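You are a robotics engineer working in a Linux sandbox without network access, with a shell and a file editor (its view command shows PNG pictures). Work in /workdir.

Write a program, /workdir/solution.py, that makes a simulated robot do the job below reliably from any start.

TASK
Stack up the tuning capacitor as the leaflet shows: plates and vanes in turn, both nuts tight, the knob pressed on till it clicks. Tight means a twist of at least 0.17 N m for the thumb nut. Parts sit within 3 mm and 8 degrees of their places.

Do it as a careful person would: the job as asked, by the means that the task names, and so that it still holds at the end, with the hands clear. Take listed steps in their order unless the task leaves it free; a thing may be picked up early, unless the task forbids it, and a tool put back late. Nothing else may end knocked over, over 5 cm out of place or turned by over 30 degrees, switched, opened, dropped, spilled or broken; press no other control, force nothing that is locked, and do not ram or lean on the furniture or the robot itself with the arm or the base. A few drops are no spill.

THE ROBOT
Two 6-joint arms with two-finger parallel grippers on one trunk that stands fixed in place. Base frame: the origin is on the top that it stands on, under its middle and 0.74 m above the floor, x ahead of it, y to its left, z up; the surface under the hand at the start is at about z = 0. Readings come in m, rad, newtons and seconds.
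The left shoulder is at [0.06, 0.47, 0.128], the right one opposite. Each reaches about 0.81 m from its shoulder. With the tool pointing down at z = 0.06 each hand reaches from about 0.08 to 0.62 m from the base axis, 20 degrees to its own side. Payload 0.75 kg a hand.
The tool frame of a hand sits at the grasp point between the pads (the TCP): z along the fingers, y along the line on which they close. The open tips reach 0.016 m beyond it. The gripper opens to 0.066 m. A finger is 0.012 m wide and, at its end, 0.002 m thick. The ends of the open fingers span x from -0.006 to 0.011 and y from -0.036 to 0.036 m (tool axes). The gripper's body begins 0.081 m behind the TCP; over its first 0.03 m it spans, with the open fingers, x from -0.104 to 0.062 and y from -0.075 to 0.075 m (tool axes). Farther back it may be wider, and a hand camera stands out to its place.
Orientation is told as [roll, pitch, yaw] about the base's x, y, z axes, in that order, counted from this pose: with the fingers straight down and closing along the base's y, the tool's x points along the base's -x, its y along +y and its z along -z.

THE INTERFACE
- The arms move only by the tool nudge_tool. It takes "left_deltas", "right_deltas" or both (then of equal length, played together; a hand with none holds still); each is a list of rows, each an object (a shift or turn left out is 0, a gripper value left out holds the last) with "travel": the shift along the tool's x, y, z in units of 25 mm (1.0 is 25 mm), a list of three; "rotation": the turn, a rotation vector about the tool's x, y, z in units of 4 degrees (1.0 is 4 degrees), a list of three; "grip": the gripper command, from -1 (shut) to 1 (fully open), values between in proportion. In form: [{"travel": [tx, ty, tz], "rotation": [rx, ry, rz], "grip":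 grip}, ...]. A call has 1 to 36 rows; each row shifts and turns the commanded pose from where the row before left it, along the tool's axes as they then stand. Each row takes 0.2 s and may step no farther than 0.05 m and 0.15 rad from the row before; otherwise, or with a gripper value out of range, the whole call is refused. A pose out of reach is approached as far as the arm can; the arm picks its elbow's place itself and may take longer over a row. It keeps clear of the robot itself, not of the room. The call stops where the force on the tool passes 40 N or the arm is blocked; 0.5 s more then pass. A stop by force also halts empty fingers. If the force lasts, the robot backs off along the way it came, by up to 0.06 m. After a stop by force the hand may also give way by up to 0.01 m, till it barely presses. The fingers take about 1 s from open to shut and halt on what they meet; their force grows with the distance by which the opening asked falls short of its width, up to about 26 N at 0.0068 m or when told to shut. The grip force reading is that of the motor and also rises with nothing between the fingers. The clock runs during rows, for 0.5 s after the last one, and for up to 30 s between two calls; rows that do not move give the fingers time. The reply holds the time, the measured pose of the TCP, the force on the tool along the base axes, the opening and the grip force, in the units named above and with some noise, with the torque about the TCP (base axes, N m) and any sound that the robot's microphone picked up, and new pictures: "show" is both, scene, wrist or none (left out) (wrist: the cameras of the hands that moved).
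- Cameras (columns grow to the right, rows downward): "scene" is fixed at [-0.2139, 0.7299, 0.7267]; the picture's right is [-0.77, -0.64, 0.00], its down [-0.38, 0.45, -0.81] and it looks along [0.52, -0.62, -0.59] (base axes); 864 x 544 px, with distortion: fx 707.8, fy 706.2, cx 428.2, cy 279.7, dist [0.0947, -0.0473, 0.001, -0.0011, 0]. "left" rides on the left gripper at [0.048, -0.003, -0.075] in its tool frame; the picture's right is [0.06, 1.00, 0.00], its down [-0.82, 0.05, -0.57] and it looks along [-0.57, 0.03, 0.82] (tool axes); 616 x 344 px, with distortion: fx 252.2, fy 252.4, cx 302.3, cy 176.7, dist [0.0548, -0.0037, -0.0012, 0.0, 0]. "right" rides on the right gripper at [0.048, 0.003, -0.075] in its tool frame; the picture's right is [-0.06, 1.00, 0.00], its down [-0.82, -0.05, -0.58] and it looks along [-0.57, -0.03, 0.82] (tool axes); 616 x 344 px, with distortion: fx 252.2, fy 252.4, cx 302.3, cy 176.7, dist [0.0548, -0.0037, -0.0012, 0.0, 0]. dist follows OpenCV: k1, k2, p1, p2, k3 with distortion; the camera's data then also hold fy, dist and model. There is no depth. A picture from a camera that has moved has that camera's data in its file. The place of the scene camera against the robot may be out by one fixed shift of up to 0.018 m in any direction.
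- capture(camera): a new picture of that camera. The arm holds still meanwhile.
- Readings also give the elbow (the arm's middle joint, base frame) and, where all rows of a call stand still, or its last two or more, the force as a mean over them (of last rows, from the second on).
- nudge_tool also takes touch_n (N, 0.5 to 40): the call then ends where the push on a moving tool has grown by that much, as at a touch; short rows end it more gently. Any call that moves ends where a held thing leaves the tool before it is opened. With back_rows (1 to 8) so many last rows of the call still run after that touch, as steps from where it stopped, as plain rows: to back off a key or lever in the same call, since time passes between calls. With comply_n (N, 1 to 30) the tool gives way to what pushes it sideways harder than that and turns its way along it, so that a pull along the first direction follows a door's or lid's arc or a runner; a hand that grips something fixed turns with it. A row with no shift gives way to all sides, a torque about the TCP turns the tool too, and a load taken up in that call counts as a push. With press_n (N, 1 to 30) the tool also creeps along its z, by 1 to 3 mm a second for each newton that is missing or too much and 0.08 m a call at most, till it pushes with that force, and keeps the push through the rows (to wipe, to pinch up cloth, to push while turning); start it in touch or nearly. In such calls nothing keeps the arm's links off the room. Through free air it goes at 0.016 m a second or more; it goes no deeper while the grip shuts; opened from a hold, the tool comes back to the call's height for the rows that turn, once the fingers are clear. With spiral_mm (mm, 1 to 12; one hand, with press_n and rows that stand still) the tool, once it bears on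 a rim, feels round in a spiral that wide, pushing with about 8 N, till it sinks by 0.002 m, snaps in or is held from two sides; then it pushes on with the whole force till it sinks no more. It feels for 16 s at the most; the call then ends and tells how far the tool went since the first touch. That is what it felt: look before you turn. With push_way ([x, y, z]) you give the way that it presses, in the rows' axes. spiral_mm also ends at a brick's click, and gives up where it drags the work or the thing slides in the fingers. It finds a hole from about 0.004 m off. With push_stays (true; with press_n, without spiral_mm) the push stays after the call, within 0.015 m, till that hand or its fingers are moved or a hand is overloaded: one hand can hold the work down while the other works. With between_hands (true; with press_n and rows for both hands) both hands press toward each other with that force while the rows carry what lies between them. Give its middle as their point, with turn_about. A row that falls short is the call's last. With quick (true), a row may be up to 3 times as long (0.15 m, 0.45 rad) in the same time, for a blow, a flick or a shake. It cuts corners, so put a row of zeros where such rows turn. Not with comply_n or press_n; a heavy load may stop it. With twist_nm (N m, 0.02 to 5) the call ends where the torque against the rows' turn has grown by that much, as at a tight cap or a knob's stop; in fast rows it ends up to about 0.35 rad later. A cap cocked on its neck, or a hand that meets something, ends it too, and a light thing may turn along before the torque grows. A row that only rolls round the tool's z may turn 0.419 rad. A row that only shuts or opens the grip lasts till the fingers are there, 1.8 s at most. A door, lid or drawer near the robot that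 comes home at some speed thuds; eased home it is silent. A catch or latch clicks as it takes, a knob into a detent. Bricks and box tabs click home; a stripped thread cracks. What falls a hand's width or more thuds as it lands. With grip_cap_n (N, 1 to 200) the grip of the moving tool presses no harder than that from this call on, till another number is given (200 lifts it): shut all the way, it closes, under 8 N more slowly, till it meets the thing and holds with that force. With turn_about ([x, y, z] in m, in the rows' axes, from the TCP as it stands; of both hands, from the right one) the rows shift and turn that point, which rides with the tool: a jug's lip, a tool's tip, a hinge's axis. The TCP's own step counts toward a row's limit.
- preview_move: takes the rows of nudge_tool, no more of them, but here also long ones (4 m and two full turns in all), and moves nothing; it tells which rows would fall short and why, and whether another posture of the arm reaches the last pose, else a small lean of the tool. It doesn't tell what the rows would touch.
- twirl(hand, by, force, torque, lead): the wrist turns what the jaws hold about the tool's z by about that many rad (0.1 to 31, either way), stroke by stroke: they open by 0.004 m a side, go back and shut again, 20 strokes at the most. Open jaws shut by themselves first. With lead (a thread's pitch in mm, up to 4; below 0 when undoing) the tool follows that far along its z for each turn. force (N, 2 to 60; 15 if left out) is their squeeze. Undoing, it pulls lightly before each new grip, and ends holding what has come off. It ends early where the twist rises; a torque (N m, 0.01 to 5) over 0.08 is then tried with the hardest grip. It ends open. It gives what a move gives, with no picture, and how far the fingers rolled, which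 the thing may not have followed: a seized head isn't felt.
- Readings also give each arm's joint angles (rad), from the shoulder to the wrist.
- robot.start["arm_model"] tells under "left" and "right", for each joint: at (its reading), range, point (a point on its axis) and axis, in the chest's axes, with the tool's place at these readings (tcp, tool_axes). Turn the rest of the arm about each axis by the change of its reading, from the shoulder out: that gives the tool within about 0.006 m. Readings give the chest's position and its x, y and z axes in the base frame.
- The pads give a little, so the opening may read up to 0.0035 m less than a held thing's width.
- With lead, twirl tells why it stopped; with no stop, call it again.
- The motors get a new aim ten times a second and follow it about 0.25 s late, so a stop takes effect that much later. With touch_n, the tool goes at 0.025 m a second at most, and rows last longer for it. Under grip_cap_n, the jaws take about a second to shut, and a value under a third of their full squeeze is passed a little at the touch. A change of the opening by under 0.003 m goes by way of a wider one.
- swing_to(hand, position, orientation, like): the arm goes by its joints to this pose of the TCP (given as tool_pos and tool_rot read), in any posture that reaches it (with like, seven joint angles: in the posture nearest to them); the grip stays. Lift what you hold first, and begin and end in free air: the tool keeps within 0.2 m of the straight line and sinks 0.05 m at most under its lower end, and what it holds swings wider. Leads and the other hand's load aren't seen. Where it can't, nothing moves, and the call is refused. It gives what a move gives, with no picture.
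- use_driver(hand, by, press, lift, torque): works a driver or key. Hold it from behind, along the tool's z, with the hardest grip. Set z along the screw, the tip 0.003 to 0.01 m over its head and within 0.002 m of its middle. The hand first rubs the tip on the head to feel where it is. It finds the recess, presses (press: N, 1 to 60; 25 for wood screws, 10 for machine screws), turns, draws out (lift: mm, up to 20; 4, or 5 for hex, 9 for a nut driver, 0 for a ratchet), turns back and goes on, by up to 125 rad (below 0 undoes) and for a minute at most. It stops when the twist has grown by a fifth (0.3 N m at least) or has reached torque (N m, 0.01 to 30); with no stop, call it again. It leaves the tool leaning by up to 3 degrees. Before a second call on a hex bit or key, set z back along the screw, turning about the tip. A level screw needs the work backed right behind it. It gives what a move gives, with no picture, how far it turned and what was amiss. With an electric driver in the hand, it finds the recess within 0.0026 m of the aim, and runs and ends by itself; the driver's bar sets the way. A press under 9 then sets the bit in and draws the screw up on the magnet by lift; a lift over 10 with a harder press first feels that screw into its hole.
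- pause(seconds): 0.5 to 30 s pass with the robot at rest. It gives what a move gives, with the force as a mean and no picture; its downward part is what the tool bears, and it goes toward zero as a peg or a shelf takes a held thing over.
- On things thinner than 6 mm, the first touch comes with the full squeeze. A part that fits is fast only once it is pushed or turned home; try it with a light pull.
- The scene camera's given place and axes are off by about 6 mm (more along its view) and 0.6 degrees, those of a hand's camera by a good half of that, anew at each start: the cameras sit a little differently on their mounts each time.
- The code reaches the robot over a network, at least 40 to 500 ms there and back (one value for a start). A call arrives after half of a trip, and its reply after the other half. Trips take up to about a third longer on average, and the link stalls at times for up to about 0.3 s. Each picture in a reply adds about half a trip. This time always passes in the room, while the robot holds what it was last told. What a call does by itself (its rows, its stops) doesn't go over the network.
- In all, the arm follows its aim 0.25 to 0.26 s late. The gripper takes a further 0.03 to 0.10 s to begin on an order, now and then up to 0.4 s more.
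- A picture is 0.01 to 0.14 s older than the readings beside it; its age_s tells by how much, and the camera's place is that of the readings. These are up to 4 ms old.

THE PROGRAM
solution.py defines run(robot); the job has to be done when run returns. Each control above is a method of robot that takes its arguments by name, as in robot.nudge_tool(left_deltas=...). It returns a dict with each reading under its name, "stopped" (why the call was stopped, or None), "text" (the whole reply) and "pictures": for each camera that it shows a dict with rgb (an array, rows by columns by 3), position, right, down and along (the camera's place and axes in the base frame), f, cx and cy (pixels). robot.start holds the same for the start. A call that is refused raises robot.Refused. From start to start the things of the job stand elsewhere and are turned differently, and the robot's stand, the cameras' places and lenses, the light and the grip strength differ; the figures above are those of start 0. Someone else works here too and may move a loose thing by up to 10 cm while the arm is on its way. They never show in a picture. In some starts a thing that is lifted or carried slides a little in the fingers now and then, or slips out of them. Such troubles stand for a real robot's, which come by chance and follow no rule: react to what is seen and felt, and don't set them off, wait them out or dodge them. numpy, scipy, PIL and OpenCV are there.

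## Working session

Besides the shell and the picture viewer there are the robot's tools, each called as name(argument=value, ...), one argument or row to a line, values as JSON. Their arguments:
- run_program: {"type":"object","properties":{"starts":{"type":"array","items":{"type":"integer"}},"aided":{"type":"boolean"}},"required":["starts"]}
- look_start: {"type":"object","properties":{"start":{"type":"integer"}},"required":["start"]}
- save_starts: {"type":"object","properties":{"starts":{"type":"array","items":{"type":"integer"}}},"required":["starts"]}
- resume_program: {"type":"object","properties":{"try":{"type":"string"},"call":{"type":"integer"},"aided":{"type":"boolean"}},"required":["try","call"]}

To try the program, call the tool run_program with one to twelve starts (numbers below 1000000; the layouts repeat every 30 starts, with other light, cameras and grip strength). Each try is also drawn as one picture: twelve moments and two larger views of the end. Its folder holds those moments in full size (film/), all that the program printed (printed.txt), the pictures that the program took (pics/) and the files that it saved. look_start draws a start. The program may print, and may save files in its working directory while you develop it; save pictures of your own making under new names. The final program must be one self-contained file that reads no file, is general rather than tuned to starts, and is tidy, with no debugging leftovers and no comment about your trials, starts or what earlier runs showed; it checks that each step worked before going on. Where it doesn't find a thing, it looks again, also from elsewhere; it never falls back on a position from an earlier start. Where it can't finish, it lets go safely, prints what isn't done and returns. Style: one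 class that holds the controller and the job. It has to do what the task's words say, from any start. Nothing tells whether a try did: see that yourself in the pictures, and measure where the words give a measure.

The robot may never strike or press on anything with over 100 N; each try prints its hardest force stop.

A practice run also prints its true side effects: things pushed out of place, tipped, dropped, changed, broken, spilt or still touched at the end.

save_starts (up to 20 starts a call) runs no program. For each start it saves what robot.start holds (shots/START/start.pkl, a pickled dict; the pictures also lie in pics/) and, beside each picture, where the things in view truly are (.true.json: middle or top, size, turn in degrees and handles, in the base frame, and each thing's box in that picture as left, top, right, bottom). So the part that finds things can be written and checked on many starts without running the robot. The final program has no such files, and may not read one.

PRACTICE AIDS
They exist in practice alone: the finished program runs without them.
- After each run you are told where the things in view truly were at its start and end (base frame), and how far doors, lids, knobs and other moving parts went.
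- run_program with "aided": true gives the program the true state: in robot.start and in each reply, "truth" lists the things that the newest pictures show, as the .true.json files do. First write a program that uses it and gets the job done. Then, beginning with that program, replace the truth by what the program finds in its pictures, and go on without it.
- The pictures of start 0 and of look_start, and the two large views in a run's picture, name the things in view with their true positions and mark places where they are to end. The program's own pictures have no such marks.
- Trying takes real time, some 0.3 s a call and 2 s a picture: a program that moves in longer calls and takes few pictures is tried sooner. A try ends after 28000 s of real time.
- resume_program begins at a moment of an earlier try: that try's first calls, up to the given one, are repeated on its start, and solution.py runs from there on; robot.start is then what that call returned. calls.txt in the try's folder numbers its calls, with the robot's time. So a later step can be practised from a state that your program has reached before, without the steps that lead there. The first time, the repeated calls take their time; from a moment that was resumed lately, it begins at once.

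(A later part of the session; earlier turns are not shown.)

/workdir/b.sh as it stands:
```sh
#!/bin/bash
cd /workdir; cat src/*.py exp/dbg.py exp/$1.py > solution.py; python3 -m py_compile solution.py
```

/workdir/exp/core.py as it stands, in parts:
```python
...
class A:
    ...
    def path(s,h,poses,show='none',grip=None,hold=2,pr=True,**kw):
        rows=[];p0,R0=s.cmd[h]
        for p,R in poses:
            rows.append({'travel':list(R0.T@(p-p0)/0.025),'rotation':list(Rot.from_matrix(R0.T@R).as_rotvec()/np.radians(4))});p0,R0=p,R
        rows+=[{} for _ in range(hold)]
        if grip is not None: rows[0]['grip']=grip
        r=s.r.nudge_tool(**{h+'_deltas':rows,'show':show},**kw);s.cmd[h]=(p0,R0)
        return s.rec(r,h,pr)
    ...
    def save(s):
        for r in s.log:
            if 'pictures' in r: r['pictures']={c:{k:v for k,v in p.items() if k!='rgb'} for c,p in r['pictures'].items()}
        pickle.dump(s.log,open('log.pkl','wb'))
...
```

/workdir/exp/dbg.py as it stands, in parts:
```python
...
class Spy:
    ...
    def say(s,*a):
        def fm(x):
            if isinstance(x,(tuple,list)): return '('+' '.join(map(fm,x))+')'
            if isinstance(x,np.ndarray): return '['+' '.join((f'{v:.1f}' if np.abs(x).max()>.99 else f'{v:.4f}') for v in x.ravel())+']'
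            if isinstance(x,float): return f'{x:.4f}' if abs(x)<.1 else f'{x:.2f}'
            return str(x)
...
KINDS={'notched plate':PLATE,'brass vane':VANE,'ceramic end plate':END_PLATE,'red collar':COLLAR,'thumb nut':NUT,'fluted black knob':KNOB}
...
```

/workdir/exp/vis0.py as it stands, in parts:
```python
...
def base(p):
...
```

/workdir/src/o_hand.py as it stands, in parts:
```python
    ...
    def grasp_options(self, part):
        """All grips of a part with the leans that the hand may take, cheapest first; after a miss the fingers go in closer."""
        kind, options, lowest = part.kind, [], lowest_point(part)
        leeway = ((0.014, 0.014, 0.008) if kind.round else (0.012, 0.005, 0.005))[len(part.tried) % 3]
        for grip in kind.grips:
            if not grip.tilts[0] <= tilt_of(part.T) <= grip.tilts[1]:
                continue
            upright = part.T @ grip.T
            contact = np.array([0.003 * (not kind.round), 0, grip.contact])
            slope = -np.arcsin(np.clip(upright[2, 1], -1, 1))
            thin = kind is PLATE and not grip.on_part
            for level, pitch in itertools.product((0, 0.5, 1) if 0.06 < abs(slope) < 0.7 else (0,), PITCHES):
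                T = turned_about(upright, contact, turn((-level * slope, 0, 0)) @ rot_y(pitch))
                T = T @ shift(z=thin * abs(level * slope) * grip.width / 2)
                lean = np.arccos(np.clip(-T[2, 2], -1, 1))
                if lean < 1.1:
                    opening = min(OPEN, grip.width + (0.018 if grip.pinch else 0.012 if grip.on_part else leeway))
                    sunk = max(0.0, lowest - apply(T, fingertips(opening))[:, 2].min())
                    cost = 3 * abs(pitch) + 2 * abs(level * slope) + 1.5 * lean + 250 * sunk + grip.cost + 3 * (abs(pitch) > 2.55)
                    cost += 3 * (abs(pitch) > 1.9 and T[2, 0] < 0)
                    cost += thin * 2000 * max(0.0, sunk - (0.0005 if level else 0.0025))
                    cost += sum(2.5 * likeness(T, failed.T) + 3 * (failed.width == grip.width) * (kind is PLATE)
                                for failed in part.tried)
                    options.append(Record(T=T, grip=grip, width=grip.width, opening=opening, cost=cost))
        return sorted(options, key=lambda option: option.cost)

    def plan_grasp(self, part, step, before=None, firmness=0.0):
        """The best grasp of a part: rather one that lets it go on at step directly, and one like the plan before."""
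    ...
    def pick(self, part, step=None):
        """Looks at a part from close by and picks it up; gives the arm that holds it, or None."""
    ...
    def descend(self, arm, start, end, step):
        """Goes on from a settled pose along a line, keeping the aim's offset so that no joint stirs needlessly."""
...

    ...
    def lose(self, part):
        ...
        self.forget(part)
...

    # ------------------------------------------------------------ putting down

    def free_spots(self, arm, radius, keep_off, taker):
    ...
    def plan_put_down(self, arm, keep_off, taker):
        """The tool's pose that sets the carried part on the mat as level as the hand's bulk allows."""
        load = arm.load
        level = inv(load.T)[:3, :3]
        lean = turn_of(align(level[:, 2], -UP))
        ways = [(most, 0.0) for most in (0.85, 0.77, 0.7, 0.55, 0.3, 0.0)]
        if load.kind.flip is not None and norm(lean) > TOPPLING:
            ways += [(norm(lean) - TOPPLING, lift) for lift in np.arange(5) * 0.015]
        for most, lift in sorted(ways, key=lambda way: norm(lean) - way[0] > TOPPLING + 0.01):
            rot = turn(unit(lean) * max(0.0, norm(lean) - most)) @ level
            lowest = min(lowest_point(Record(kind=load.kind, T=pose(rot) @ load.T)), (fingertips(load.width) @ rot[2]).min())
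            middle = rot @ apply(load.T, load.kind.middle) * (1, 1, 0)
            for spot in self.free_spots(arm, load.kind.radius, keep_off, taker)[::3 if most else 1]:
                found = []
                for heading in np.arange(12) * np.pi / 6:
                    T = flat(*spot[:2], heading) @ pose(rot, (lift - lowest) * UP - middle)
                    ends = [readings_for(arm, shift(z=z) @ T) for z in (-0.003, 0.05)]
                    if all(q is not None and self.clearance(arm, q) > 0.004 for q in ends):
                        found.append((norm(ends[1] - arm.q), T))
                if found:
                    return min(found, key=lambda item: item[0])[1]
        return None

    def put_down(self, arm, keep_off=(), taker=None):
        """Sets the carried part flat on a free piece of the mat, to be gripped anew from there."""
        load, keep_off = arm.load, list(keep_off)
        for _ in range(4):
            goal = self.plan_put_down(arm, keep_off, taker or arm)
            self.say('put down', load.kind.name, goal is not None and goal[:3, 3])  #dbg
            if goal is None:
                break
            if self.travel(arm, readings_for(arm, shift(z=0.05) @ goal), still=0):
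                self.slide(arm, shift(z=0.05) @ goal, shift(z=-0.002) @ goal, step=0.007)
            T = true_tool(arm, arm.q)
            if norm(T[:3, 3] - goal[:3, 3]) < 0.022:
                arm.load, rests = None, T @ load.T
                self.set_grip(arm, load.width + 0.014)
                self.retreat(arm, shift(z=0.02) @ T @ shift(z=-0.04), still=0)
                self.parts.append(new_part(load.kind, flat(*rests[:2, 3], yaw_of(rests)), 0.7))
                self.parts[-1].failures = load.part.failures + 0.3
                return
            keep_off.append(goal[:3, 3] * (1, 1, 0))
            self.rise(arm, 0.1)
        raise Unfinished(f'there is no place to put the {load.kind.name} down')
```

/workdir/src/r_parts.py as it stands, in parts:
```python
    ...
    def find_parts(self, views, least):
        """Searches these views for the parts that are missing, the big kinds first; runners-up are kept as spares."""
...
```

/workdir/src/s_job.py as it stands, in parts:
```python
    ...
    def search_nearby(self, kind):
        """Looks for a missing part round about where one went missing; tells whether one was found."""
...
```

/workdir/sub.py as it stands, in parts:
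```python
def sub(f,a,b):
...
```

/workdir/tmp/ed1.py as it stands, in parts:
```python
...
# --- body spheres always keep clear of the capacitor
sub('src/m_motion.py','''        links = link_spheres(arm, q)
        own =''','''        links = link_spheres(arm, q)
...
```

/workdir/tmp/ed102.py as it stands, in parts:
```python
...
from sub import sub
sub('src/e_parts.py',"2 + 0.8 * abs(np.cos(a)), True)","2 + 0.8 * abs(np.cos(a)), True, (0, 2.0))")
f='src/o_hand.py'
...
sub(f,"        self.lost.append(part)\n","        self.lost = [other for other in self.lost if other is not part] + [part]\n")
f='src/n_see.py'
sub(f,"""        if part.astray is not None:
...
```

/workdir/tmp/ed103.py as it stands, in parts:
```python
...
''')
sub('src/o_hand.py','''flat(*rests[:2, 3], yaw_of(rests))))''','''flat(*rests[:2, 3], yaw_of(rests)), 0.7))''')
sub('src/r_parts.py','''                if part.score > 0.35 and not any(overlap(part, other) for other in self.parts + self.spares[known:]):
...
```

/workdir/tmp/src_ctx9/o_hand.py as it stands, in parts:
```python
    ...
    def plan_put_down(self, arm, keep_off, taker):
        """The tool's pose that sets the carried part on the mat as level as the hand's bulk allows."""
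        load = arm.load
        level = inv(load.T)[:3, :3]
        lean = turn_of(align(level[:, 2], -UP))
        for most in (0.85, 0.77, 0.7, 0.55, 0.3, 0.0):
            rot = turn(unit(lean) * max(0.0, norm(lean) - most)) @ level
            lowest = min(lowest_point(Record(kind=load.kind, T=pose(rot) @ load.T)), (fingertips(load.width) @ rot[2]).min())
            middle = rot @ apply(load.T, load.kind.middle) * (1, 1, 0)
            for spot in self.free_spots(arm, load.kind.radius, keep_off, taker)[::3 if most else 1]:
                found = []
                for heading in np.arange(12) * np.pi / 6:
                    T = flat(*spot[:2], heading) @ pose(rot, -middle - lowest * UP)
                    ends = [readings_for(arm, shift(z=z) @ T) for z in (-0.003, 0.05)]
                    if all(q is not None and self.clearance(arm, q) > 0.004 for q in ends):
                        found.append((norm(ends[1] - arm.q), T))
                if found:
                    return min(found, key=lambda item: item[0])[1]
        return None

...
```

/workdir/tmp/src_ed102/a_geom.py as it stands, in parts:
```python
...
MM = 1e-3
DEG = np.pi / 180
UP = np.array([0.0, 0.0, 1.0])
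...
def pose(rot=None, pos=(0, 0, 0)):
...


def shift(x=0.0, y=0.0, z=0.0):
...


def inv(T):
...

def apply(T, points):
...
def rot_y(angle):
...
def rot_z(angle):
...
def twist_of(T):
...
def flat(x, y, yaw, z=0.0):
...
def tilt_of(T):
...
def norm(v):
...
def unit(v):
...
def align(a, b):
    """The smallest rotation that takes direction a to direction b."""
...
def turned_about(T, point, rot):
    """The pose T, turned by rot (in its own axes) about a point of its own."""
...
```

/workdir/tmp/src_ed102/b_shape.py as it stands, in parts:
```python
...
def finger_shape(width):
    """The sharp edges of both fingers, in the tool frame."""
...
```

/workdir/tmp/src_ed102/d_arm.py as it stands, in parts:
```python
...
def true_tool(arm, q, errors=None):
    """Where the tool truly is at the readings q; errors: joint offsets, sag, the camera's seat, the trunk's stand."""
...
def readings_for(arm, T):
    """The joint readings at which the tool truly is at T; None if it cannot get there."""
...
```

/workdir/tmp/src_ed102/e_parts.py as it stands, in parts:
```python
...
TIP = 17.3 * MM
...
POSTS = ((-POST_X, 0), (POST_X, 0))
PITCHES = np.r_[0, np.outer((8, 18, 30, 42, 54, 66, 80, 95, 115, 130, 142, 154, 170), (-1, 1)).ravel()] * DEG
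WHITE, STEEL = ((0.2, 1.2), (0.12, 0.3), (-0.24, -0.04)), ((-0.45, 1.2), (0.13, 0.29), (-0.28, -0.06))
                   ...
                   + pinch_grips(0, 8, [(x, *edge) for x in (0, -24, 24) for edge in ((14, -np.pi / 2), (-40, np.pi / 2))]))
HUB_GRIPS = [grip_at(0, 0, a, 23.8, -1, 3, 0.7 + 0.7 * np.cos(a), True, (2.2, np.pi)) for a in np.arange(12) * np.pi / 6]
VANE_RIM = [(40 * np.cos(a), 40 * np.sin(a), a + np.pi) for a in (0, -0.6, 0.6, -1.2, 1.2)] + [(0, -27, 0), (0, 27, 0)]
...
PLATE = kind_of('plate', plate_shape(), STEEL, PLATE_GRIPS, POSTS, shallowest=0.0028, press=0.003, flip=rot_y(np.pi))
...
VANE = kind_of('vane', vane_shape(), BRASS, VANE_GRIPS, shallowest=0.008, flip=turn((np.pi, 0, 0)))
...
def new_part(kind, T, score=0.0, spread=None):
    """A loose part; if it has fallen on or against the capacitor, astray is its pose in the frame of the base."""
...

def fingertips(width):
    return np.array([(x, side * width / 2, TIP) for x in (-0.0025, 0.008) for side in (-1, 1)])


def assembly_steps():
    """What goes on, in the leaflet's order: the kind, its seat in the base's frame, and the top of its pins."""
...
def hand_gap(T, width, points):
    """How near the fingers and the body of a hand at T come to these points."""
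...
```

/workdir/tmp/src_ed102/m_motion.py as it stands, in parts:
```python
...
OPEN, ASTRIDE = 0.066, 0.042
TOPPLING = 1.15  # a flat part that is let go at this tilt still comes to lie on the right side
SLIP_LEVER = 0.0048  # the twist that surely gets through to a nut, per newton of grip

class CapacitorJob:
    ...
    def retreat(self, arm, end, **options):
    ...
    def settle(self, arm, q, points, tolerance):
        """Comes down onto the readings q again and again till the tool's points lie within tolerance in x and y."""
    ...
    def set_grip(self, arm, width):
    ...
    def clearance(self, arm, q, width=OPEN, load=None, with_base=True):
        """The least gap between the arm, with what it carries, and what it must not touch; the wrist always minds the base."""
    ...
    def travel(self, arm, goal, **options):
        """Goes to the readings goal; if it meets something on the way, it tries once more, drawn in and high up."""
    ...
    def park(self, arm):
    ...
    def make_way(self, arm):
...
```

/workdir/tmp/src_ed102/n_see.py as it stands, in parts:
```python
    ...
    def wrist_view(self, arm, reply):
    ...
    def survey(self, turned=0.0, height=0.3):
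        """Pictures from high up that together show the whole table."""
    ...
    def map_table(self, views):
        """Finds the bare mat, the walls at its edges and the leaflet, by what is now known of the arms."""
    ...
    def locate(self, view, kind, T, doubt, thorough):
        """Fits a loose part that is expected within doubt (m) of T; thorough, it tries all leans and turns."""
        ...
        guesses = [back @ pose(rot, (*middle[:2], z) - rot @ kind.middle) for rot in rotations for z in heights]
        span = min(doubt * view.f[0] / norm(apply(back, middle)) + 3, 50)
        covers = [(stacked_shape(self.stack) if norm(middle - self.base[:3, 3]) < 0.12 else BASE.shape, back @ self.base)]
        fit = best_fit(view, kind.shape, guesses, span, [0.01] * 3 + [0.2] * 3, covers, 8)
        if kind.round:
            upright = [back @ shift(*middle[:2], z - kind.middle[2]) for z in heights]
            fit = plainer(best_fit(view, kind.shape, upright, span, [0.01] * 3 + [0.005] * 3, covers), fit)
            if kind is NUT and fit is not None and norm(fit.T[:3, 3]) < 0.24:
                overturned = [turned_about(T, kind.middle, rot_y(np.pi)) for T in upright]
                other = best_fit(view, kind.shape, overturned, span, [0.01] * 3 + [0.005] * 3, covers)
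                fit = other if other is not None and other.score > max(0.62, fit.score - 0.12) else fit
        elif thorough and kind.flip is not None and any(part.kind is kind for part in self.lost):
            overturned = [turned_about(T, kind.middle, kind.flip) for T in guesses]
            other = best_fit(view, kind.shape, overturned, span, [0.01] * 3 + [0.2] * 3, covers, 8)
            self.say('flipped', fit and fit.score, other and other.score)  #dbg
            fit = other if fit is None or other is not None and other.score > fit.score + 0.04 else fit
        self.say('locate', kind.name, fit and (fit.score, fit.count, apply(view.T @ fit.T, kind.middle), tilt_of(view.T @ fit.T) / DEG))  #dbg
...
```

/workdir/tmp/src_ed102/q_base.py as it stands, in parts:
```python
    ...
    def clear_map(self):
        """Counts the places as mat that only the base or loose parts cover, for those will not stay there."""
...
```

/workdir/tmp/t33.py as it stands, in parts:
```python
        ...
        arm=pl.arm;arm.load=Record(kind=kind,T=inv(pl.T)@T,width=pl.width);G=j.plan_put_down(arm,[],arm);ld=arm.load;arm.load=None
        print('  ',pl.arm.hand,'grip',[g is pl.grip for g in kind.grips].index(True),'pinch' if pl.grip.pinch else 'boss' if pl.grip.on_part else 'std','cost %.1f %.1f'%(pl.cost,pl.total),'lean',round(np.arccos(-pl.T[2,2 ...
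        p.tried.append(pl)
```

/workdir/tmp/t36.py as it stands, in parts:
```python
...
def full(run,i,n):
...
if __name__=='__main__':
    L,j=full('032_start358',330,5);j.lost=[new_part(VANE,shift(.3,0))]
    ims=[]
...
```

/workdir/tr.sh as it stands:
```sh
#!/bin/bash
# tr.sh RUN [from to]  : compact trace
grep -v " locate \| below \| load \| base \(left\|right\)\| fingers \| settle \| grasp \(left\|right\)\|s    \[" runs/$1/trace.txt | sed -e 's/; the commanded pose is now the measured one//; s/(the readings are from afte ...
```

View /workdir/tmp/m1.png

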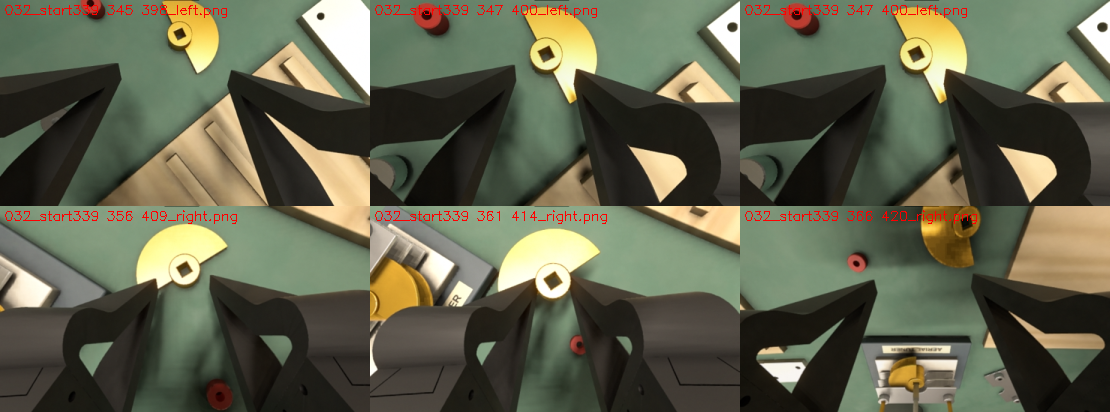

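```bash
cd /workdir; grep -n "def finger_shape" -A14 src/b_shape.py; grep -n "def twins" -A8 src/h_find.py; grep -n "def align" -A8 src/a_geom.py;  grep -n "def turned_about" -A5 src/a_geom.py; grep -n "def placed_fit" -A22 src/*.py | cut -d- -f3-; cat tmp/t31.py | head -12
```

```text
172:def finger_shape(width):
173-    """The sharp edges of both fingers, in the tool frame."""
174-    shape = new_shape()
175-    outer, inner = (7.95, 0.08, 17.5), (-2.24, -0.09, 17.05)
176-    for side in (-1, 1):
177-        for a, b, n in ((outer, inner, 10), (inner, (-21.26, 5.22, -35), 30), (outer, (16.09, 20.02, -25), 30)):
178-            add_line(shape, *((x, side * (y + width / 2 / MM), z) for x, y, z in (a, b)), n)
179-    return shape
191:def twins(kind, T):
192-    """The poses in which a flat part's sheet lies where it does at T, but turned over or end for end."""
193-    pivot = np.r_[kind.middle[:2], np.mean(kind.shape.slabs[0][:2]) * MM]
194-    return [turned_about(T, pivot, turn(np.pi * axis)) for axis in np.eye(3)]
90:def align(a, b):
91-    """The smallest rotation that takes direction a to direction b."""
92-    axis = np.cross(a, b)
93-    return turn(unit(axis) * np.arctan2(norm(axis), np.dot(a, b)))
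94-
95-
96-def between(a, b, share):
97-    return a @ twist(share * twist_of(inv(a) @ b))
98-
106:def turned_about(T, point, rot):
107-    """The pose T, turned by rot (in its own axes) about a point of its own."""
108-    return T @ pose(rot, point - rot @ point)
src/f_calib.py:77:def placed_fit(view, kind, fit):
    """A fit in the base frame, with its uncertainty in the base's axes; small things are unsure in depth."""
    T = view.T @ fit.T
    both = np.kron(np.eye(2), T[:3, :3])
    depth = np.r_[T[:3, 3] - view.T[:3, 3], 0, 0, 0] * 0.00015 / kind.radius
    spread = both @ covariance(fit, [0.0004] * 3 + [0.004] * 3) @ both.T + np.outer(depth, depth)
    return Record(T=T, spread=spread, score=fit.score)


def fuse(kind, a, b):
    """The pose that agrees best with two fits of the same part; the later one, b, if they disagree."""
    rot = align(a.T[:3, 2], b.T[:3, 2]) if kind.round else b.T[:3, :3] @ a.T[:3, :3].T
    step = np.r_[b.T[:3, 3] - a.T[:3, 3], turn_of(rot)]
    weighed = np.linalg.solve(a.spread + b.spread, step)
    if step @ weighed > 60:
        return b
    step = a.spread @ weighed
    return Record(T=pose(turn(step[3:]) @ a.T[:3, :3], a.T[:3, 3] + step[:3]), score=max(a.score, b.score),
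                  spread=a.spread @ np.linalg.solve(a.spread + b.spread, b.spread))
exec(open('tmp/v.py').read())
cases={'200':('030_start200',209,223,PLATE,4),'201':('030_start201',256,262,VANE,5),'213':('030_start213',215,222,PLATE,4),'215':('030_start215',136,143,VANE,1),'206':('030_start206',228,253,PLATE,4),'229':('030_start229',60,68,PLATE,0),'43':('028_start43',177,200,PLATE,6),'59':('028_start59',197,220,PLATE,6),
'227':('030_start227',305,311,VANE,7),'227p':('030_start227',305,311,PLATE,7),'204':('030_start204',130,156,VANE,3),'204p':('030_start204',317,343,PLATE,6),'201p':('030_start201',160,183,PLATE,4),'227n':('030_start227',305,311,NUT,7)}
def case(name,most=4):
    run,a,b,kind,n=cases[name]
    L=runlog('runs/'+run);j=jobof(L);V=[];j.stack=assembly_steps()[:n]
    for i in range(a,b+1):
        if not L[i]['files']: continue
        v=viewat(j,L,i,L[b]['state']['errors']);j.base=L[b]['state']['base'];c=apply(j.base,(0,0,.04));d=norm(v.T[:3,3]-c);uv=project(v,apply(inv(v.T),c[None]));v.i=i;v.d=d;v.way=unit(c-v.T[:3,3])
        if .19<d<.3 and shows(v,uv)[0] and v.arm.width>.06: V.append(v)
    S=[V[-1]]
    while len(S)<min(most,len(V)): S.append(max(V,key=lambda v:min(norm(v.way-s.way) for s in S)))
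```

```bash
cd /workdir; cat > tmp/ed104.py <<'E'
import sys;sys.path.insert(0,'/workdir')
from sub import sub
f='src/o_hand.py'
sub(f,'''        ways = [(most, 0.0) for most in (0.85, 0.77, 0.7, 0.55, 0.3, 0.0)]
        if load.kind.flip is not None and norm(lean) > TOPPLING:
            ways += [(norm(lean) - TOPPLING, lift) for lift in np.arange(5) * 0.015]
        for most, lift in sorted(ways, key=lambda way: norm(lean) - way[0] > TOPPLING + 0.01):
''','''        for most in (0.85, 0.77, 0.7, 0.55, 0.3, 0.0):
''')
sub(f,'(lift - lowest) * UP - middle','-lowest * UP - middle')
sub(f,'''        level = inv(load.T)[:3, :3]
''','''        level = inv(load.T @ pose(load.kind.flip) if overturned(load) else load.T)[:3, :3]
''')
sub(f,'''        load, keep_off = arm.load, list(keep_off)
        for _ in range(4):
''','''        if overturned(arm.load):
            arm = self.hand_over(arm)
        load, keep_off = arm.load, list(keep_off)
        for _ in range(4):
''')
sub(f,'''                    cost = 3 * abs(pitch) + 2 * abs(level * slope) + 1.5 * lean + 250 * sunk + grip.cost + 3 * (abs(pitch) > 2.55)
                    cost += 3 * (abs(pitch) > 1.9 and T[2, 0] < 0)
''','''                    slant = abs(pitch) if kind.flip is None else np.pi / 2 - abs(np.pi / 2 - abs(pitch))
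                    cost = 3 * slant + 2 * abs(level * slope) + 1.5 * lean + 250 * sunk + grip.cost
                    cost += 3 * (slant > 2.55) + 3 * (slant > 1.9 and T[2, 0] < 0)
''')
sub(f,'''    # ------------------------------------------------------------ putting down
''','''    # ------------------------------------------------------------ turning over

    def plan_hand_over(self, arm, taker):
        """How the hands best meet, leaning toward each other, for taker to get an overturned part by its upper side."""
        load, options = arm.load, []
        edges = finger_shape(load.width).edges[:, :3] * MM
        fingers = np.vstack([edges, np.clip(edges, (-1, -load.width / 2, -1), (1, load.width / 2, 1))])
        for grip, pitch in itertools.product((grip for grip in load.kind.grips if not grip.on_part), (-0.7, -0.45, -0.2, 0.2, 0.45, 0.7)):
            held = inv(turned_about(grip.T, np.array([0.003, 0, grip.contact]), rot_y(pitch)) @ shift(z=0.0015))
            opposite = load.T @ inv(held)
            gap = min(hand_gap(opposite @ shift(z=z), width, fingers) for z, width in ((0, grip.width), (0, OPEN), (-0.015, OPEN)))
            for heading in np.arange(24) * np.pi / 12 if gap > 0.0015 else ():
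                rot = rot_z(heading) @ align(unit(opposite[:3, 2] + UP), -UP)
                for place in MEETING_PLACES if rot[1, 2] * arm.side < -0.5 else ():
                    T = pose(rot, place)
                    stops = [(one, readings_for(one, at @ shift(z=z))) for one, at in ((arm, T), (taker, T @ opposite)) for z in (0, -0.08)]
                    if all(q is not None for _, q in stops):
                        cost = (3 * abs(pitch) + grip.cost + 400 * max(0, 0.005 - gap) + 8 * place[2]
                                + 20 * max(0, 0.14 - norm((T - self.base)[:2, 3])) + 0.2 * max(abs(q[3]) for _, q in stops))
                        options.append(Record(cost=cost, stops=stops, held=held, width=grip.width))
        options.sort(key=lambda option: option.cost)
        return next((option for option in options if all(self.clearance(one, q) > 0.03 for one, q in option.stops)), None)

    def hand_over(self, arm):
        """Turns a part over by passing it to the other hand; gives the arm that then holds it."""
        load, taker = arm.load, self.arms[arm is self.arms[0]]
        plan = self.plan_hand_over(arm, taker)
        self.say('HAND', plan and (plan.cost, true_tool(*plan.stops[0])[:3, 3], [q for _, q in plan.stops]))  #dbg
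        self.make_way(arm)
        if plan is None or not self.travel(arm, plan.stops[0][1]):
            return arm
        T = true_tool(arm, arm.q) @ load.T
        self.travel(taker, plan.stops[3][1], grip=OPEN)
        for back, doubt in ((0.07, 0.025), (0.035, 0.008)):
            self.retreat(taker, T @ inv(plan.held) @ shift(z=-back), still=2, show='wrist')
            seen = self.locate(self.wrist_view(taker, self.reply), load.kind, T, doubt, False)
            T = T if seen is None else seen.T
        goal = T @ inv(plan.held)
        before = goal @ shift(z=-0.022)
        q = readings_for(taker, before)
        if q is not None and self.settle(taker, q, np.array([(0, 0, TIP)]), 0.0015) and self.descend(taker, before, goal, 0.004):
            self.say('at hand', twist_of(inv(goal) @ true_tool(taker, taker.q)) * 1e3)  #dbg
            self.set_grip(taker, 0)
        self.say('shut', taker.width, plan.width)  #dbg
        holder, idle = (taker, arm) if abs(taker.width - plan.width) < 0.006 else (arm, taker)
        if holder is taker:
            arm.load, taker.load = None, Record(kind=load.kind, part=load.part, T=plan.held, width=taker.width)
        self.set_grip(idle, idle.width + 0.016)
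        self.retreat(idle, true_tool(idle, idle.q) @ shift(z=-0.07))
        self.park(idle)
        return holder

    # ------------------------------------------------------------ putting down
''')
sub('src/m_motion.py','''TOPPLING = 1.15  # a flat part that is let go at this tilt still comes to lie on the right side
''','''MEETING_PLACES = list(itertools.product((0.24, 0.32, 0.4), (-0.14, 0, 0.14), (0.17, 0.23, 0.3)))
''')
sub('src/e_parts.py','130, 142, 154, 170), (-1, 1)).ravel()] * DEG','130, 142, 154, 170), (-1, 1)).ravel(), 180] * DEG')
sub('src/e_parts.py','0.7 + 0.7 * np.cos(a), True','3 * abs(np.sin(a)), True')
sub('src/e_parts.py','''def fingertips(width):''','''def overturned(load):
    """Whether a flat part sits in the hand so far the wrong way up that it cannot be laid down the right way."""
    return load.kind.flip is not None and load.T[2, 2] > 0.33


def fingertips(width):''')
s=open('src/n_see.py').read().replace('overturned','flipped');open('src/n_see.py','w').write(s)
E
python tmp/ed104.py; cat > tmp/t37.py <<'E'
__name__='x';exec(open('tmp/t36.py').read())
L,j=full('032_start358',330,4);S=assembly_steps()
for a in j.arms: a.q=np.array([-0.2*a.side,-.3,1.7,0,1.74,0]);a.width=.066
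rng=np.random.default_rng(1)
for kind in [VANE,PLATE]*6:
    while True:
        c=rng.uniform((.12,-.3),(.44,.3))
        if norm(c-j.base[:2,3])>.13: break
    R=rot_z(rng.uniform(0,6.3))@kind.flip;T=pose(R,np.r_[c,0]-R@kind.middle);T[2,3]-=apply(T,kind.points)[:,2].min()
    p=new_part(kind,T,.5);t=time.process_time();pl=j.plan_grasp(p,S[4+(kind is VANE)])
    if pl is None: print(c,'none');continue
    t1=time.process_time()
    arm=pl.arm;arm.load=ld=Record(kind=kind,T=inv(pl.T)@T,width=pl.width);H=j.plan_hand_over(arm,j.arms[arm is j.arms[0]]);arm.load=None
    print(kind.name,c.round(2),pl.arm.hand,'grip',[g is pl.grip for g in kind.grips].index(True),'cost %.1f %.1f'%(pl.cost,pl.total),'lean',round(np.arccos(min(1,-pl.T[2,2]))/DEG),'tipz',round(apply(pl.T,fingertips(pl.width))[:,2].min()*1e3,1),'|',H and (round(H.cost,1),true_tool(*H.stops[0])[:3,3].round(2),round(np.arccos(-true_tool(*H.stops[0])[2,2])/DEG),round(np.arccos(-H.held[2,2])/DEG),H.stops[0][1][3:].round(1),H.stops[2][1][3:].round(1)),'cpu %.0f %.0f'%(t1-t,time.process_time()-t1))
E
python tmp/t37.py
```

```text
31 122s map 0.69 -0.70 0.60 [0.5820 -0.0480 0.0000 0.0000 0.0000 -0.0600]
vane [0.28 0.27] left grip 24 cost 0.0 4.4 lean 0 tipz 5.0 | (np.float64(2.7), array([0.4 , 0.14, 0.17]), 84, 11, array([-1.7,  1.3, -2.1]), array([ 1.9,  0.8, -2. ])) cpu 0 1
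plate [0.26 0.2 ] left grip 2 cost 0.0 4.2 lean 0 tipz 4.6 | (np.float64(2.3), array([0.4 , 0.14, 0.17]), 84, 11, array([-1.7,  1.3, -0.8]), array([1.7, 0.7, 1.3])) cpu 0 2
vane [ 0.3  -0.28] right grip 24 cost 0.0 4.3 lean 0 tipz 5.0 | (np.float64(2.7), array([0.4 , 0.14, 0.17]), 84, 11, array([1.6, 1. , 2.7]), array([-1.9,  1.1,  2.5])) cpu 0 1
plate [ 0.27 -0.22] right grip 2 cost 0.0 4.4 lean 0 tipz 4.6 | (np.float64(2.6), array([ 0.4 , -0.14,  0.17]), 84, 11, array([1.8, 1.2, 0.8]), array([-1.7,  0.8, -1.3])) cpu 0 2
vane [ 0.19 -0.14] right grip 24 cost 0.0 4.2 lean 0 tipz 5.0 | (np.float64(2.7), array([0.4 , 0.14, 0.17]), 84, 11, array([1.6, 1. , 2.7]), array([-1.9,  1.1,  2.5])) cpu 0 1
plate [0.43 0.28] left grip 1 cost 0.0 4.3 lean 0 tipz 4.6 | (np.float64(2.3), array([0.4 , 0.14, 0.17]), 84, 11, array([-1.7,  1.3, -0.8]), array([1.7, 0.7, 1.3])) cpu 0 2
vane [0.17 0.28] left grip 24 cost 0.0 4.4 lean 0 tipz 5.0 | (np.float64(2.7), array([0.4 , 0.14, 0.17]), 84, 11, array([-1.7,  1.3, -2.1]), array([ 1.9,  0.8, -2. ])) cpu 0 1
plate [0.16 0.07] left grip 1 cost 0.0 4.2 lean 0 tipz 4.6 | (np.float64(2.3), array([0.4 , 0.14, 0.17]), 84, 11, array([-1.7,  1.3, -0.8]), array([1.7, 0.7, 1.3])) cpu 0 2
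vane [0.32 0.25] left grip 18 cost 0.0 4.3 lean 0 tipz 5.0 | (np.float64(2.3), array([0.4 , 0.14, 0.17]), 84, 11, array([-1.7,  1.3,  0.8]), array([ 1.9,  0.7, -2.1])) cpu 0 4
plate [0.14 0.08] left grip 1 cost 0.0 4.3 lean 0 tipz 4.6 | (np.float64(2.3), array([0.4 , 0.14, 0.17]), 84, 11, array([-1.7,  1.3, -0.8]), array([1.7, 0.7, 1.3])) cpu 0 2
vane [0.28 0.15] left grip 24 cost 0.0 4.4 lean 0 tipz 5.0 | (np.float64(2.7), array([0.4 , 0.14, 0.17]), 84, 11, array([-1.7,  1.3, -2.1]), array([ 1.9,  0.8, -2. ])) cpu 0 1
plate [0.38 0.11] left grip 1 cost 0.0 4.3 lean 0 tipz 4.6 | (np.float64(2.3), array([0.4 , 0.14, 0.17]), 84, 11, array([-1.7,  1.3, -0.8]), array([1.7, 0.7, 1.3])) cpu 0 2
```

```bash
cd /workdir; cat > exp/res.py <<'E'
CapacitorJob.nut_truth=lambda j,s:None;CapacitorJob.stack_truth=lambda j:None;CapacitorJob.dbg_show={}
def run(robot):
    import traceback,json
    folder,call,n,kname=json.load(open('/workdir/tmp/res.json'))
    L=pickle.load(open('/workdir/runs/'+folder+'/log.pkl','rb'));st=L[call]['state']
    spy=Spy(robot);r=spy.nudge_tool(left_deltas=[{'travel':[0,0,0]}],right_deltas=[{'travel':[0,0,0]}],show='wrist')
    spy.start={**L[0],**r};j=CapacitorJob(spy);spy.job=j;j.base=st['base'];j.marks=[j.base];j.leaflet=flat(.6,0,0);j.base_placed=j.base[:3,3];spy.cap=r['t']+600
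    for a in j.arms: a.errors=st['errors'][a.hand];a.aim=a.q;a.seat_score=1
    S=assembly_steps();j.stack=S[:n];kind=KINDS[kname]
    try:
        V=j.survey();j.map_table(V);j.lost=[new_part(kind,np.eye(4))];j.find_parts(V,.5);j.clear_map()
        flips={tuple(t['centre']) for r in spy.log for t in r.get('truth') or [] if t['name']==kname and t['tilt']>140}
        j.say('FLIPS',list(flips),[(p.kind.name,tilt_of(p.T)/DEG) for p in j.parts if p.kind is kind])
        for c in flips:
            for k in range(4):
                near=[p for p in j.parts if p.kind is kind and norm(apply(p.T,kind.middle)-c)<.03]
                if not near:
                    j.lose(new_part(kind,shift(c[0]+.03,c[1]-.02),1.))
                    if not j.search_nearby(kind): break
                    continue
                try:
                    arm=j.pick(near[0],S[n])
                    if arm:
                        j.put_down(arm);arm=j.pick(j.parts[-1],S[n]);j.say('AGAIN',bool(arm))
                        if arm: j.put_down(arm)
                        break
                except Dropped: j.say('DROPPED')
    except BaseException: j.say(traceback.format_exc()[-600:])
    finally: spy.save()
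E
echo '["032_start339",344,5,"brass vane"]' > tmp/res.json; ./b.sh res; sed -n 340,348p runs/032_start339/calls.txt | cut -c1-100; sed -n 93,97p runs/031_start302/calls.txt | cut -c1-100; ./tr.sh 031_start302 60 96 | grep "====="
```

```text
340 1228.2 s nudge_tool
341 1230.5 s nudge_tool
342 1231.7 s nudge_tool
343 1234.1 s nudge_tool
344 1235.5 s nudge_tool
345 1241.5 s nudge_tool
346 1242.3 s preview_move
347 1244.3 s nudge_tool
348 1246.6 s nudge_tool
93 387.6 s nudge_tool
94 389.9 s nudge_tool
95 392.4 s nudge_tool
96 393.2 s swing_to
97 394.2 s nudge_tool
63 246s ===== 0 plate 0
90 351s ===== 0 plate 1
```

resume_program(
  try="032_start339",
  call=344,
  aided=true,
)

```text
start 339: the program ran to its end; ended at 1372 s after 49 calls; force stops 1, the hardest at 40 N; side effects: none; picture: runs/033_start339/film.png
truly, at the start (base frame, m): capacitor base middle [0.182, -0.044, 0.051], turned 89.0 degrees; notched plate middle [0.299, 0.349, 0.022], turned 0.0 degrees; notched plate middle [0.376, 0.448, 0.011], turned 80.0 degrees; notched plate middle [0.45, 0.225, 0.021], turned 133.0 degrees; notched plate middle [0.193, 0.33, 0.006], turned -94.0 degrees; ceramic end plate middle [0.181, 0.198, 0.004], turned -92.0 degrees; brass vane middle [0.267, -0.281, 0.015], turned -119.0 degrees; brass vane middle [0.471, -0.337, 0.015], turned 22.0 degrees; brass vane middle [0.468, -0.082, 0.006], turned -77.0 degrees; brass vane middle [0.363, -0.284, 0.015], turned 179.0 degrees; red collar middle [0.36, 0.003, 0.005], turned 37.0 degrees; thumb nut middle [0.448, 0.071, 0.007], turned 86.0 degrees; thumb nut middle [0.173, -0.394, 0.007], turned -157.0 degrees; fluted black knob middle [0.37, -0.389, 0.019], turned -162.0 degrees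; yellow test lead middle [0.37, 0.47, 0.003]; red test lead middle [0.369, 0.58, 0.003]
truly, at the end (base frame, m): capacitor base middle [0.184, -0.047, 0.051], turned 87.0 degrees; notched plate middle [0.17, -0.046, 0.029], turned 87.0 degrees; notched plate middle [0.17, -0.046, 0.041], turned 87.0 degrees; notched plate middle [0.104, -0.219, 0.006], turned -147.0 degrees; notched plate middle [0.17, -0.047, 0.053], turned 87.0 degrees; ceramic end plate middle [0.181, 0.198, 0.004], turned -92.0 degrees; brass vane middle [0.541, -0.39, 0.026], turned -128.0 degrees; brass vane middle [0.197, -0.034, 0.041], turned 86.0 degrees; brass vane middle [0.376, -0.072, 0.006], turned 90.0 degrees; red collar middle [0.36, 0.003, 0.005], turned 37.0 degrees; thumb nut middle [0.448, 0.071, 0.007], turned 86.0 degrees; thumb nut middle [0.173, -0.394, 0.007], turned -157.0 degrees; fluted black knob middle [0.37, -0.388, 0.019], turned -162.0 degrees; vane board middle [0.358, -0.278, 0.005], turned -93.0 degrees; leaflet middle [0.629, 0.008, 0.133], turned -90.0 degrees; yellow plug middle [0.246, 0.443, 0.007], turned -90.0 degrees
```

```bash
cd /workdir; grep -v " grasp \(left\|right\)\|found\|settle" runs/033_start339/trace.txt | awk '$1>=13' | grep -v "locate [^v]" | cut -c1-170 | tail -34; cat > tmp/t38.py <<'E'
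import pickle,sys
L=pickle.load(open('runs/'+sys.argv[1]+'/log.pkl','rb'));last=None
for i,r in enumerate(L):
    T=sorted((t['centre'],t['tilt']) for t in r.get('truth') or [] if t['name'][:5]==sys.argv[2])
    new=[t for t in T if last is not None and t not in last];last=(last or [])+T
    if new or r.get('pictures') and i>14: print(i,list(r.get('pictures') or []),new,r.get('left_force'),r.get('right_force'))
E
python tmp/t38.py 033_start339 brass
```

```text
15 1279s map 0.74 -0.64 0.65 [0.6320 0.0020 0.0000 0.0000 0.0000 -0.0050]
15 1279s flipped 0.69 0.89
15 1279s locate vane (0.89 159 [0.2975 0.0718 0.0040] 179.08)
15 1279s flipped 0.58 0.51
15 1279s locate vane (0.58 135 [0.5352 -0.3959 0.0197] 20.50)
15 1279s flipped 0.57 0.55
15 1279s locate vane (0.57 167 [0.5409 -0.3916 0.0101] 38.86)
15 1279s flipped 0.40 0.47
15 1279s locate vane (0.47 168 [0.2581 0.4399 0.0098] 149.46)
15 1279s FLIPS ((0.30 0.0790 0.0060)) ((vane 179.08) (vane 20.50))
17 1299s flipped 0.78 0.90
17 1299s locate vane (0.90 100 [0.2981 0.0780 0.0067] 175.61)
19 1302s locate vane (0.88 109 [0.2988 0.0776 0.0071] 179.22)
21 1306s at grasp [0.3867 -0.1901 0.1776] [-0.4 -0.4 0.3 -0.8 0.9 7.7] (-0.20 -0.20 1.20)
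22 1307s shut 0.0226 0.0238
23 1310s load (0.88 80 [-0.8 0.6 -0.9 -0.6 87.7 2.9])
23 1310s HAND (2.64 [0.4000 0.1400 0.1700] ([-0.4 0.3 2.1 -1.8 1.2 -2.1] [-0.2 0.2 2.2 -1.7 1.3 -2.1] [0.8 0.8 1.1 1.7 0.8 0.8] [0.7 0.6 1.4 1.7 1.0 0.7]))
26 1323s locate vane (0.82 172 [0.4236 0.1288 0.1744] 93.75)
27 1325s locate vane (0.78 170 [0.4236 0.1291 0.1741] 94.03)
29 1330s at hand [2.0 1.1 -0.7 -1.8 3.1 3.9]
30 1331s shut 0.0507 0.0519
33 1340s put down vane [0.3694 -0.0761 0.0197]
38 1352s flipped 0.91 0.78
38 1352s locate vane (0.91 145 [0.3773 -0.0748 0.0070] 0.88)
40 1354s locate vane (0.90 148 [0.3775 -0.0748 0.0072] 0.23)
43 1361s at grasp [0.1139 -0.0257 0.1717] [-0.9 1.3 -0.2 -5.2 -1.4 0.3] (0.40 0.60 2.20)
44 1362s shut 0.0509 0.0519
45 1365s load (0.85 129 [0.2 0.7 0.8 1.8 19.0 7.7])
45 1365s AGAIN True
45 1365s put down vane [0.3794 -0.0761 0.0205]
49 1372s real time 166.28 cpu 19.63 pictures 20
15 ['right'] [] [1.3, -0.5, 0.8] [-3.6, -4.1, -3.0]
17 ['left'] [] [-2.9, 5.0, -1.1] [3.1, 1.4, 0.9]
19 ['left'] [] [2.6, -3.9, 0.3] [2.6, 1.3, 1.3]
22 [] [([0.299, 0.079, 0.006], 179)] [0.4, -2.0, 4.9] [2.4, 1.2, 1.2]
23 ['left'] [([0.295, 0.081, 0.081], 179)] [0.2, -0.8, -2.7] [1.4, -0.2, 1.5]
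24 [] [([0.424, 0.13, 0.173], 94)] [1.1, -0.8, -0.5] [2.0, 0.1, 1.6]
25 [] [([0.424, 0.131, 0.172], 94)] [1.7, 0.5, -0.9] [-4.4, -3.5, 0.1]
26 ['right'] [] [1.5, -0.5, -1.3] [-3.9, -3.4, 0.1]
27 ['right'] [] [1.9, 0.2, -0.3] [-4.7, -4.8, 0.2]
30 [] [([0.425, 0.132, 0.172], 94)] [1.8, 0.9, -1.5] [0.1, -0.6, 1.9]
32 [] [([0.425, 0.132, 0.171], 94)] [3.5, -1.3, -2.0] [0.7, -0.4, 0.5]
33 [] [([0.425, 0.133, 0.17], 94)] [1.0, -0.3, -2.0] [0.9, -0.5, 0.6]
34 [] [([0.377, -0.072, 0.055], 1)] [0.0, 0.3, -2.4] [-0.3, -0.1, 0.8]
35 [] [([0.378, -0.072, 0.006], 1)] [0.3, 0.5, -1.2] [-0.9, -0.3, 7.1]
36 [] [([0.378, -0.072, 0.006], 0)] [-0.5, -0.2, -1.5] [-2.0, -4.1, 9.1]
38 ['right'] [] [0.8, -0.5, -1.0] [-4.4, -5.0, -0.1]
40 ['right'] [] [0.8, -0.4, -1.4] [1.3, 0.5, 1.2]
44 [] [([0.378, -0.071, 0.006], 0)] [0.5, -0.3, -0.3] [0.8, 0.8, 5.6]
45 ['right'] [([0.377, -0.072, 0.078], 1)] [0.8, -0.7, 0.2] [0.2, 0.3, -3.1]
46 [] [([0.377, -0.071, 0.056], 0)] [-0.5, 0.1, -0.5] [0.5, 0.7, 1.4]
47 [] [([0.376, -0.072, 0.006], 0)] [2.0, 0.1, -0.3] [0.6, -0.8, 7.3]
```

```bash
cd /workdir; echo '["031_start302",90,0,"notched plate"]' > tmp/res.json
```

```text
(no output)
```

resume_program(
  try="031_start302",
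  call=90,
  aided=true,
)

```text
start 302: the program ran to its end; ended at 492 s after 50 calls; force stops 0; side effects: none; picture: runs/034_start302/film.png
truly, at the start (base frame, m): capacitor base middle [0.378, 0.003, 0.051], turned -164.0 degrees; notched plate middle [0.337, 0.329, 0.02], turned -88.0 degrees; notched plate middle [0.167, 0.362, 0.006], turned -93.0 degrees; notched plate middle [0.279, 0.122, 0.006], turned 1.0 degrees; notched plate middle [0.429, 0.383, 0.019], turned 134.0 degrees; ceramic end plate middle [0.296, 0.217, 0.02], turned 12.0 degrees; brass vane middle [0.373, -0.148, 0.015], turned -1.0 degrees; brass vane middle [0.321, -0.386, 0.016], turned 97.0 degrees; brass vane middle [0.195, -0.042, 0.006], turned 77.0 degrees; brass vane middle [0.406, -0.376, 0.015], turned -4.0 degrees; red collar middle [0.347, -0.231, 0.014], turned 176.0 degrees; thumb nut middle [0.509, -0.258, 0.008], turned -61.0 degrees; thumb nut middle [0.149, 0.116, 0.007], turned -134.0 degrees; fluted black knob middle [0.154, -0.306, 0.01], turned -81.0 degrees; vane board middle [0.36, -0.266, 0.005], turned -90.0 degrees; plate board middle [0.343, 0.289, 0.008], turned -86.0 degrees
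truly, at the end (base frame, m): capacitor base middle [0.279, -0.003, 0.051], turned -163.0 degrees; notched plate middle [0.09, 0.193, 0.006], turned -150.0 degrees; notched plate middle [0.167, 0.362, 0.006], turned -93.0 degrees; notched plate middle [0.279, 0.122, 0.006], turned 1.0 degrees; notched plate middle [0.433, 0.382, 0.019], turned 133.0 degrees; ceramic end plate middle [0.299, 0.217, 0.02], turned 12.0 degrees; brass vane middle [0.373, -0.148, 0.015], turned -1.0 degrees; brass vane middle [0.321, -0.386, 0.016], turned 97.0 degrees; brass vane middle [0.12, -0.121, 0.006], turned 90.0 degrees; brass vane middle [0.406, -0.376, 0.015], turned -4.0 degrees; red collar middle [0.347, -0.231, 0.014], turned 176.0 degrees; thumb nut middle [0.509, -0.258, 0.008], turned -61.0 degrees; thumb nut middle [0.149, 0.116, 0.007], turned -134.0 degrees; fluted black knob middle [0.154, -0.306, 0.01], turned -81.0 degrees; blue plug middle [0.246, -0.432, 0.007], turned -90.0 degrees; blue test lead middle [0.37, -0.46, 0.003]
```

```bash
cd /workdir; grep -v " grasp \(left\|right\)\|found\|settle" runs/034_start302/trace.txt | sed -n '/FLIPS/,$p' | cut -c1-170 | tail -40; python tmp/t38.py 034_start302 notch | grep "(" | cut -c1-90
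```

```text
16 392s FLIPS ((0.28 -0.0820 0.0080)) ((plate 0.44) (plate 4.45) (plate 2.52) (plate 17.31))
18 416s flipped 0.71 0.79
18 416s locate plate (0.79 223 [0.2744 -0.0832 0.0097] 159.89)
19 422s locate plate (0.86 104 [0.2755 -0.0799 0.0106] 158.58)
21 425s locate plate (0.79 103 [0.2753 -0.0798 0.0107] 158.84)
23 429s at grasp [0.0871 0.6118 0.0677] [-0.7 -1.2 -1.4 -1.4 2.3 5.7] (-0.70 -4.60 10.30)
24 430s shut 0.0441 0.0443
25 433s load (0.72 89 [-0.1 2.4 -1.2 6.8 14.0 20.4])
25 433s HAND (2.32 [0.4000 -0.1400 0.1700] ([0.4 0.3 2.0 1.8 1.2 0.7] [0.1 0.2 2.1 1.6 1.4 0.7] [-0.8 0.6 1.2 -1.7 0.8 -1.4] [-0.7 0.4 1.5 -1.8 0.9 -1.3]))
28 447s locate plate (0.84 254 [0.4002 -0.1170 0.2106] 96.50)
29 449s locate plate (0.82 254 [0.3998 -0.1179 0.2102] 96.15)
31 453s at hand [0.8 0.9 0.4 1.8 3.0 -5.2]
32 455s shut 0.0440 0.0443
35 462s put down plate [0.0867 0.1908 0.0185]
40 474s flipped 0.93 0.79
40 474s locate plate (0.93 247 [0.1210 0.2108 0.0060] 0.47)
42 477s locate plate (0.89 248 [0.1214 0.2110 0.0057] 0.23)
44 482s at grasp [0.2006 0.0832 -0.1708] [-0.0 0.2 -0.3 -4.7 -1.8 3.6] (-0.40 3.10 17.10)
45 483s shut 0.0439 0.0443
46 486s load (0.78 240 [-0.7 0.3 -0.2 -9.8 8.3 -24.1])
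46 486s AGAIN True
46 486s put down plate [0.0585 0.1764 0.0180]
50 492s real time 134.12 cpu 19.01 pictures 21
24 [] [([0.275, -0.082, 0.008], 159)] [0.0, 1.0, 0.5] [-0.6, -3.4, 6.5]
25 ['right'] [([0.278, -0.107, 0.078], 159)] [-0.2, 0.7, -0.4] [-0.2, 0.4, -3.0]
26 [] [([0.4, -0.118, 0.211], 96)] [0.2, 0.2, 0.5] [0.7, 0.9, 0.9]
27 [] [([0.4, -0.119, 0.209], 96)] [-3.0, 2.9, 0.2] [0.5, 0.8, 1.5]
30 [] [([0.4, -0.119, 0.208], 96)] [-1.9, 1.4, 0.8] [-0.8, 0.6, 1.3]
34 [] [([0.4, -0.12, 0.208], 96)] [-0.5, 1.8, 0.4] [4.1, 1.9, -1.8]
36 [] [([0.121, 0.209, 0.058], 1)] [0.9, -1.0, 1.3] [-0.8, -0.3, -1.7]
37 [] [([0.121, 0.209, 0.009], 1)] [-1.3, 2.4, 15.3] [-0.8, -0.5, -2.2]
38 [] [([0.121, 0.209, 0.006], 0)] [3.6, -2.9, 11.6] [0.4, 0.0, -1.4]
45 [] [([0.121, 0.21, 0.006], 0)] [-1.9, 4.9, 21.1] [1.0, -0.1, -0.6]
46 ['left'] [([0.121, 0.209, 0.081], 0)] [0.0, 0.3, -3.2] [1.2, 0.3, -0.9]
47 [] [([0.09, 0.193, 0.055], 0)] [-0.2, 3.0, -1.0] [1.8, -0.7, -0.9]
48 [] [([0.09, 0.193, 0.006], 0)] [-0.1, 1.2, 14.8] [1.2, -0.6, -0.1]
```

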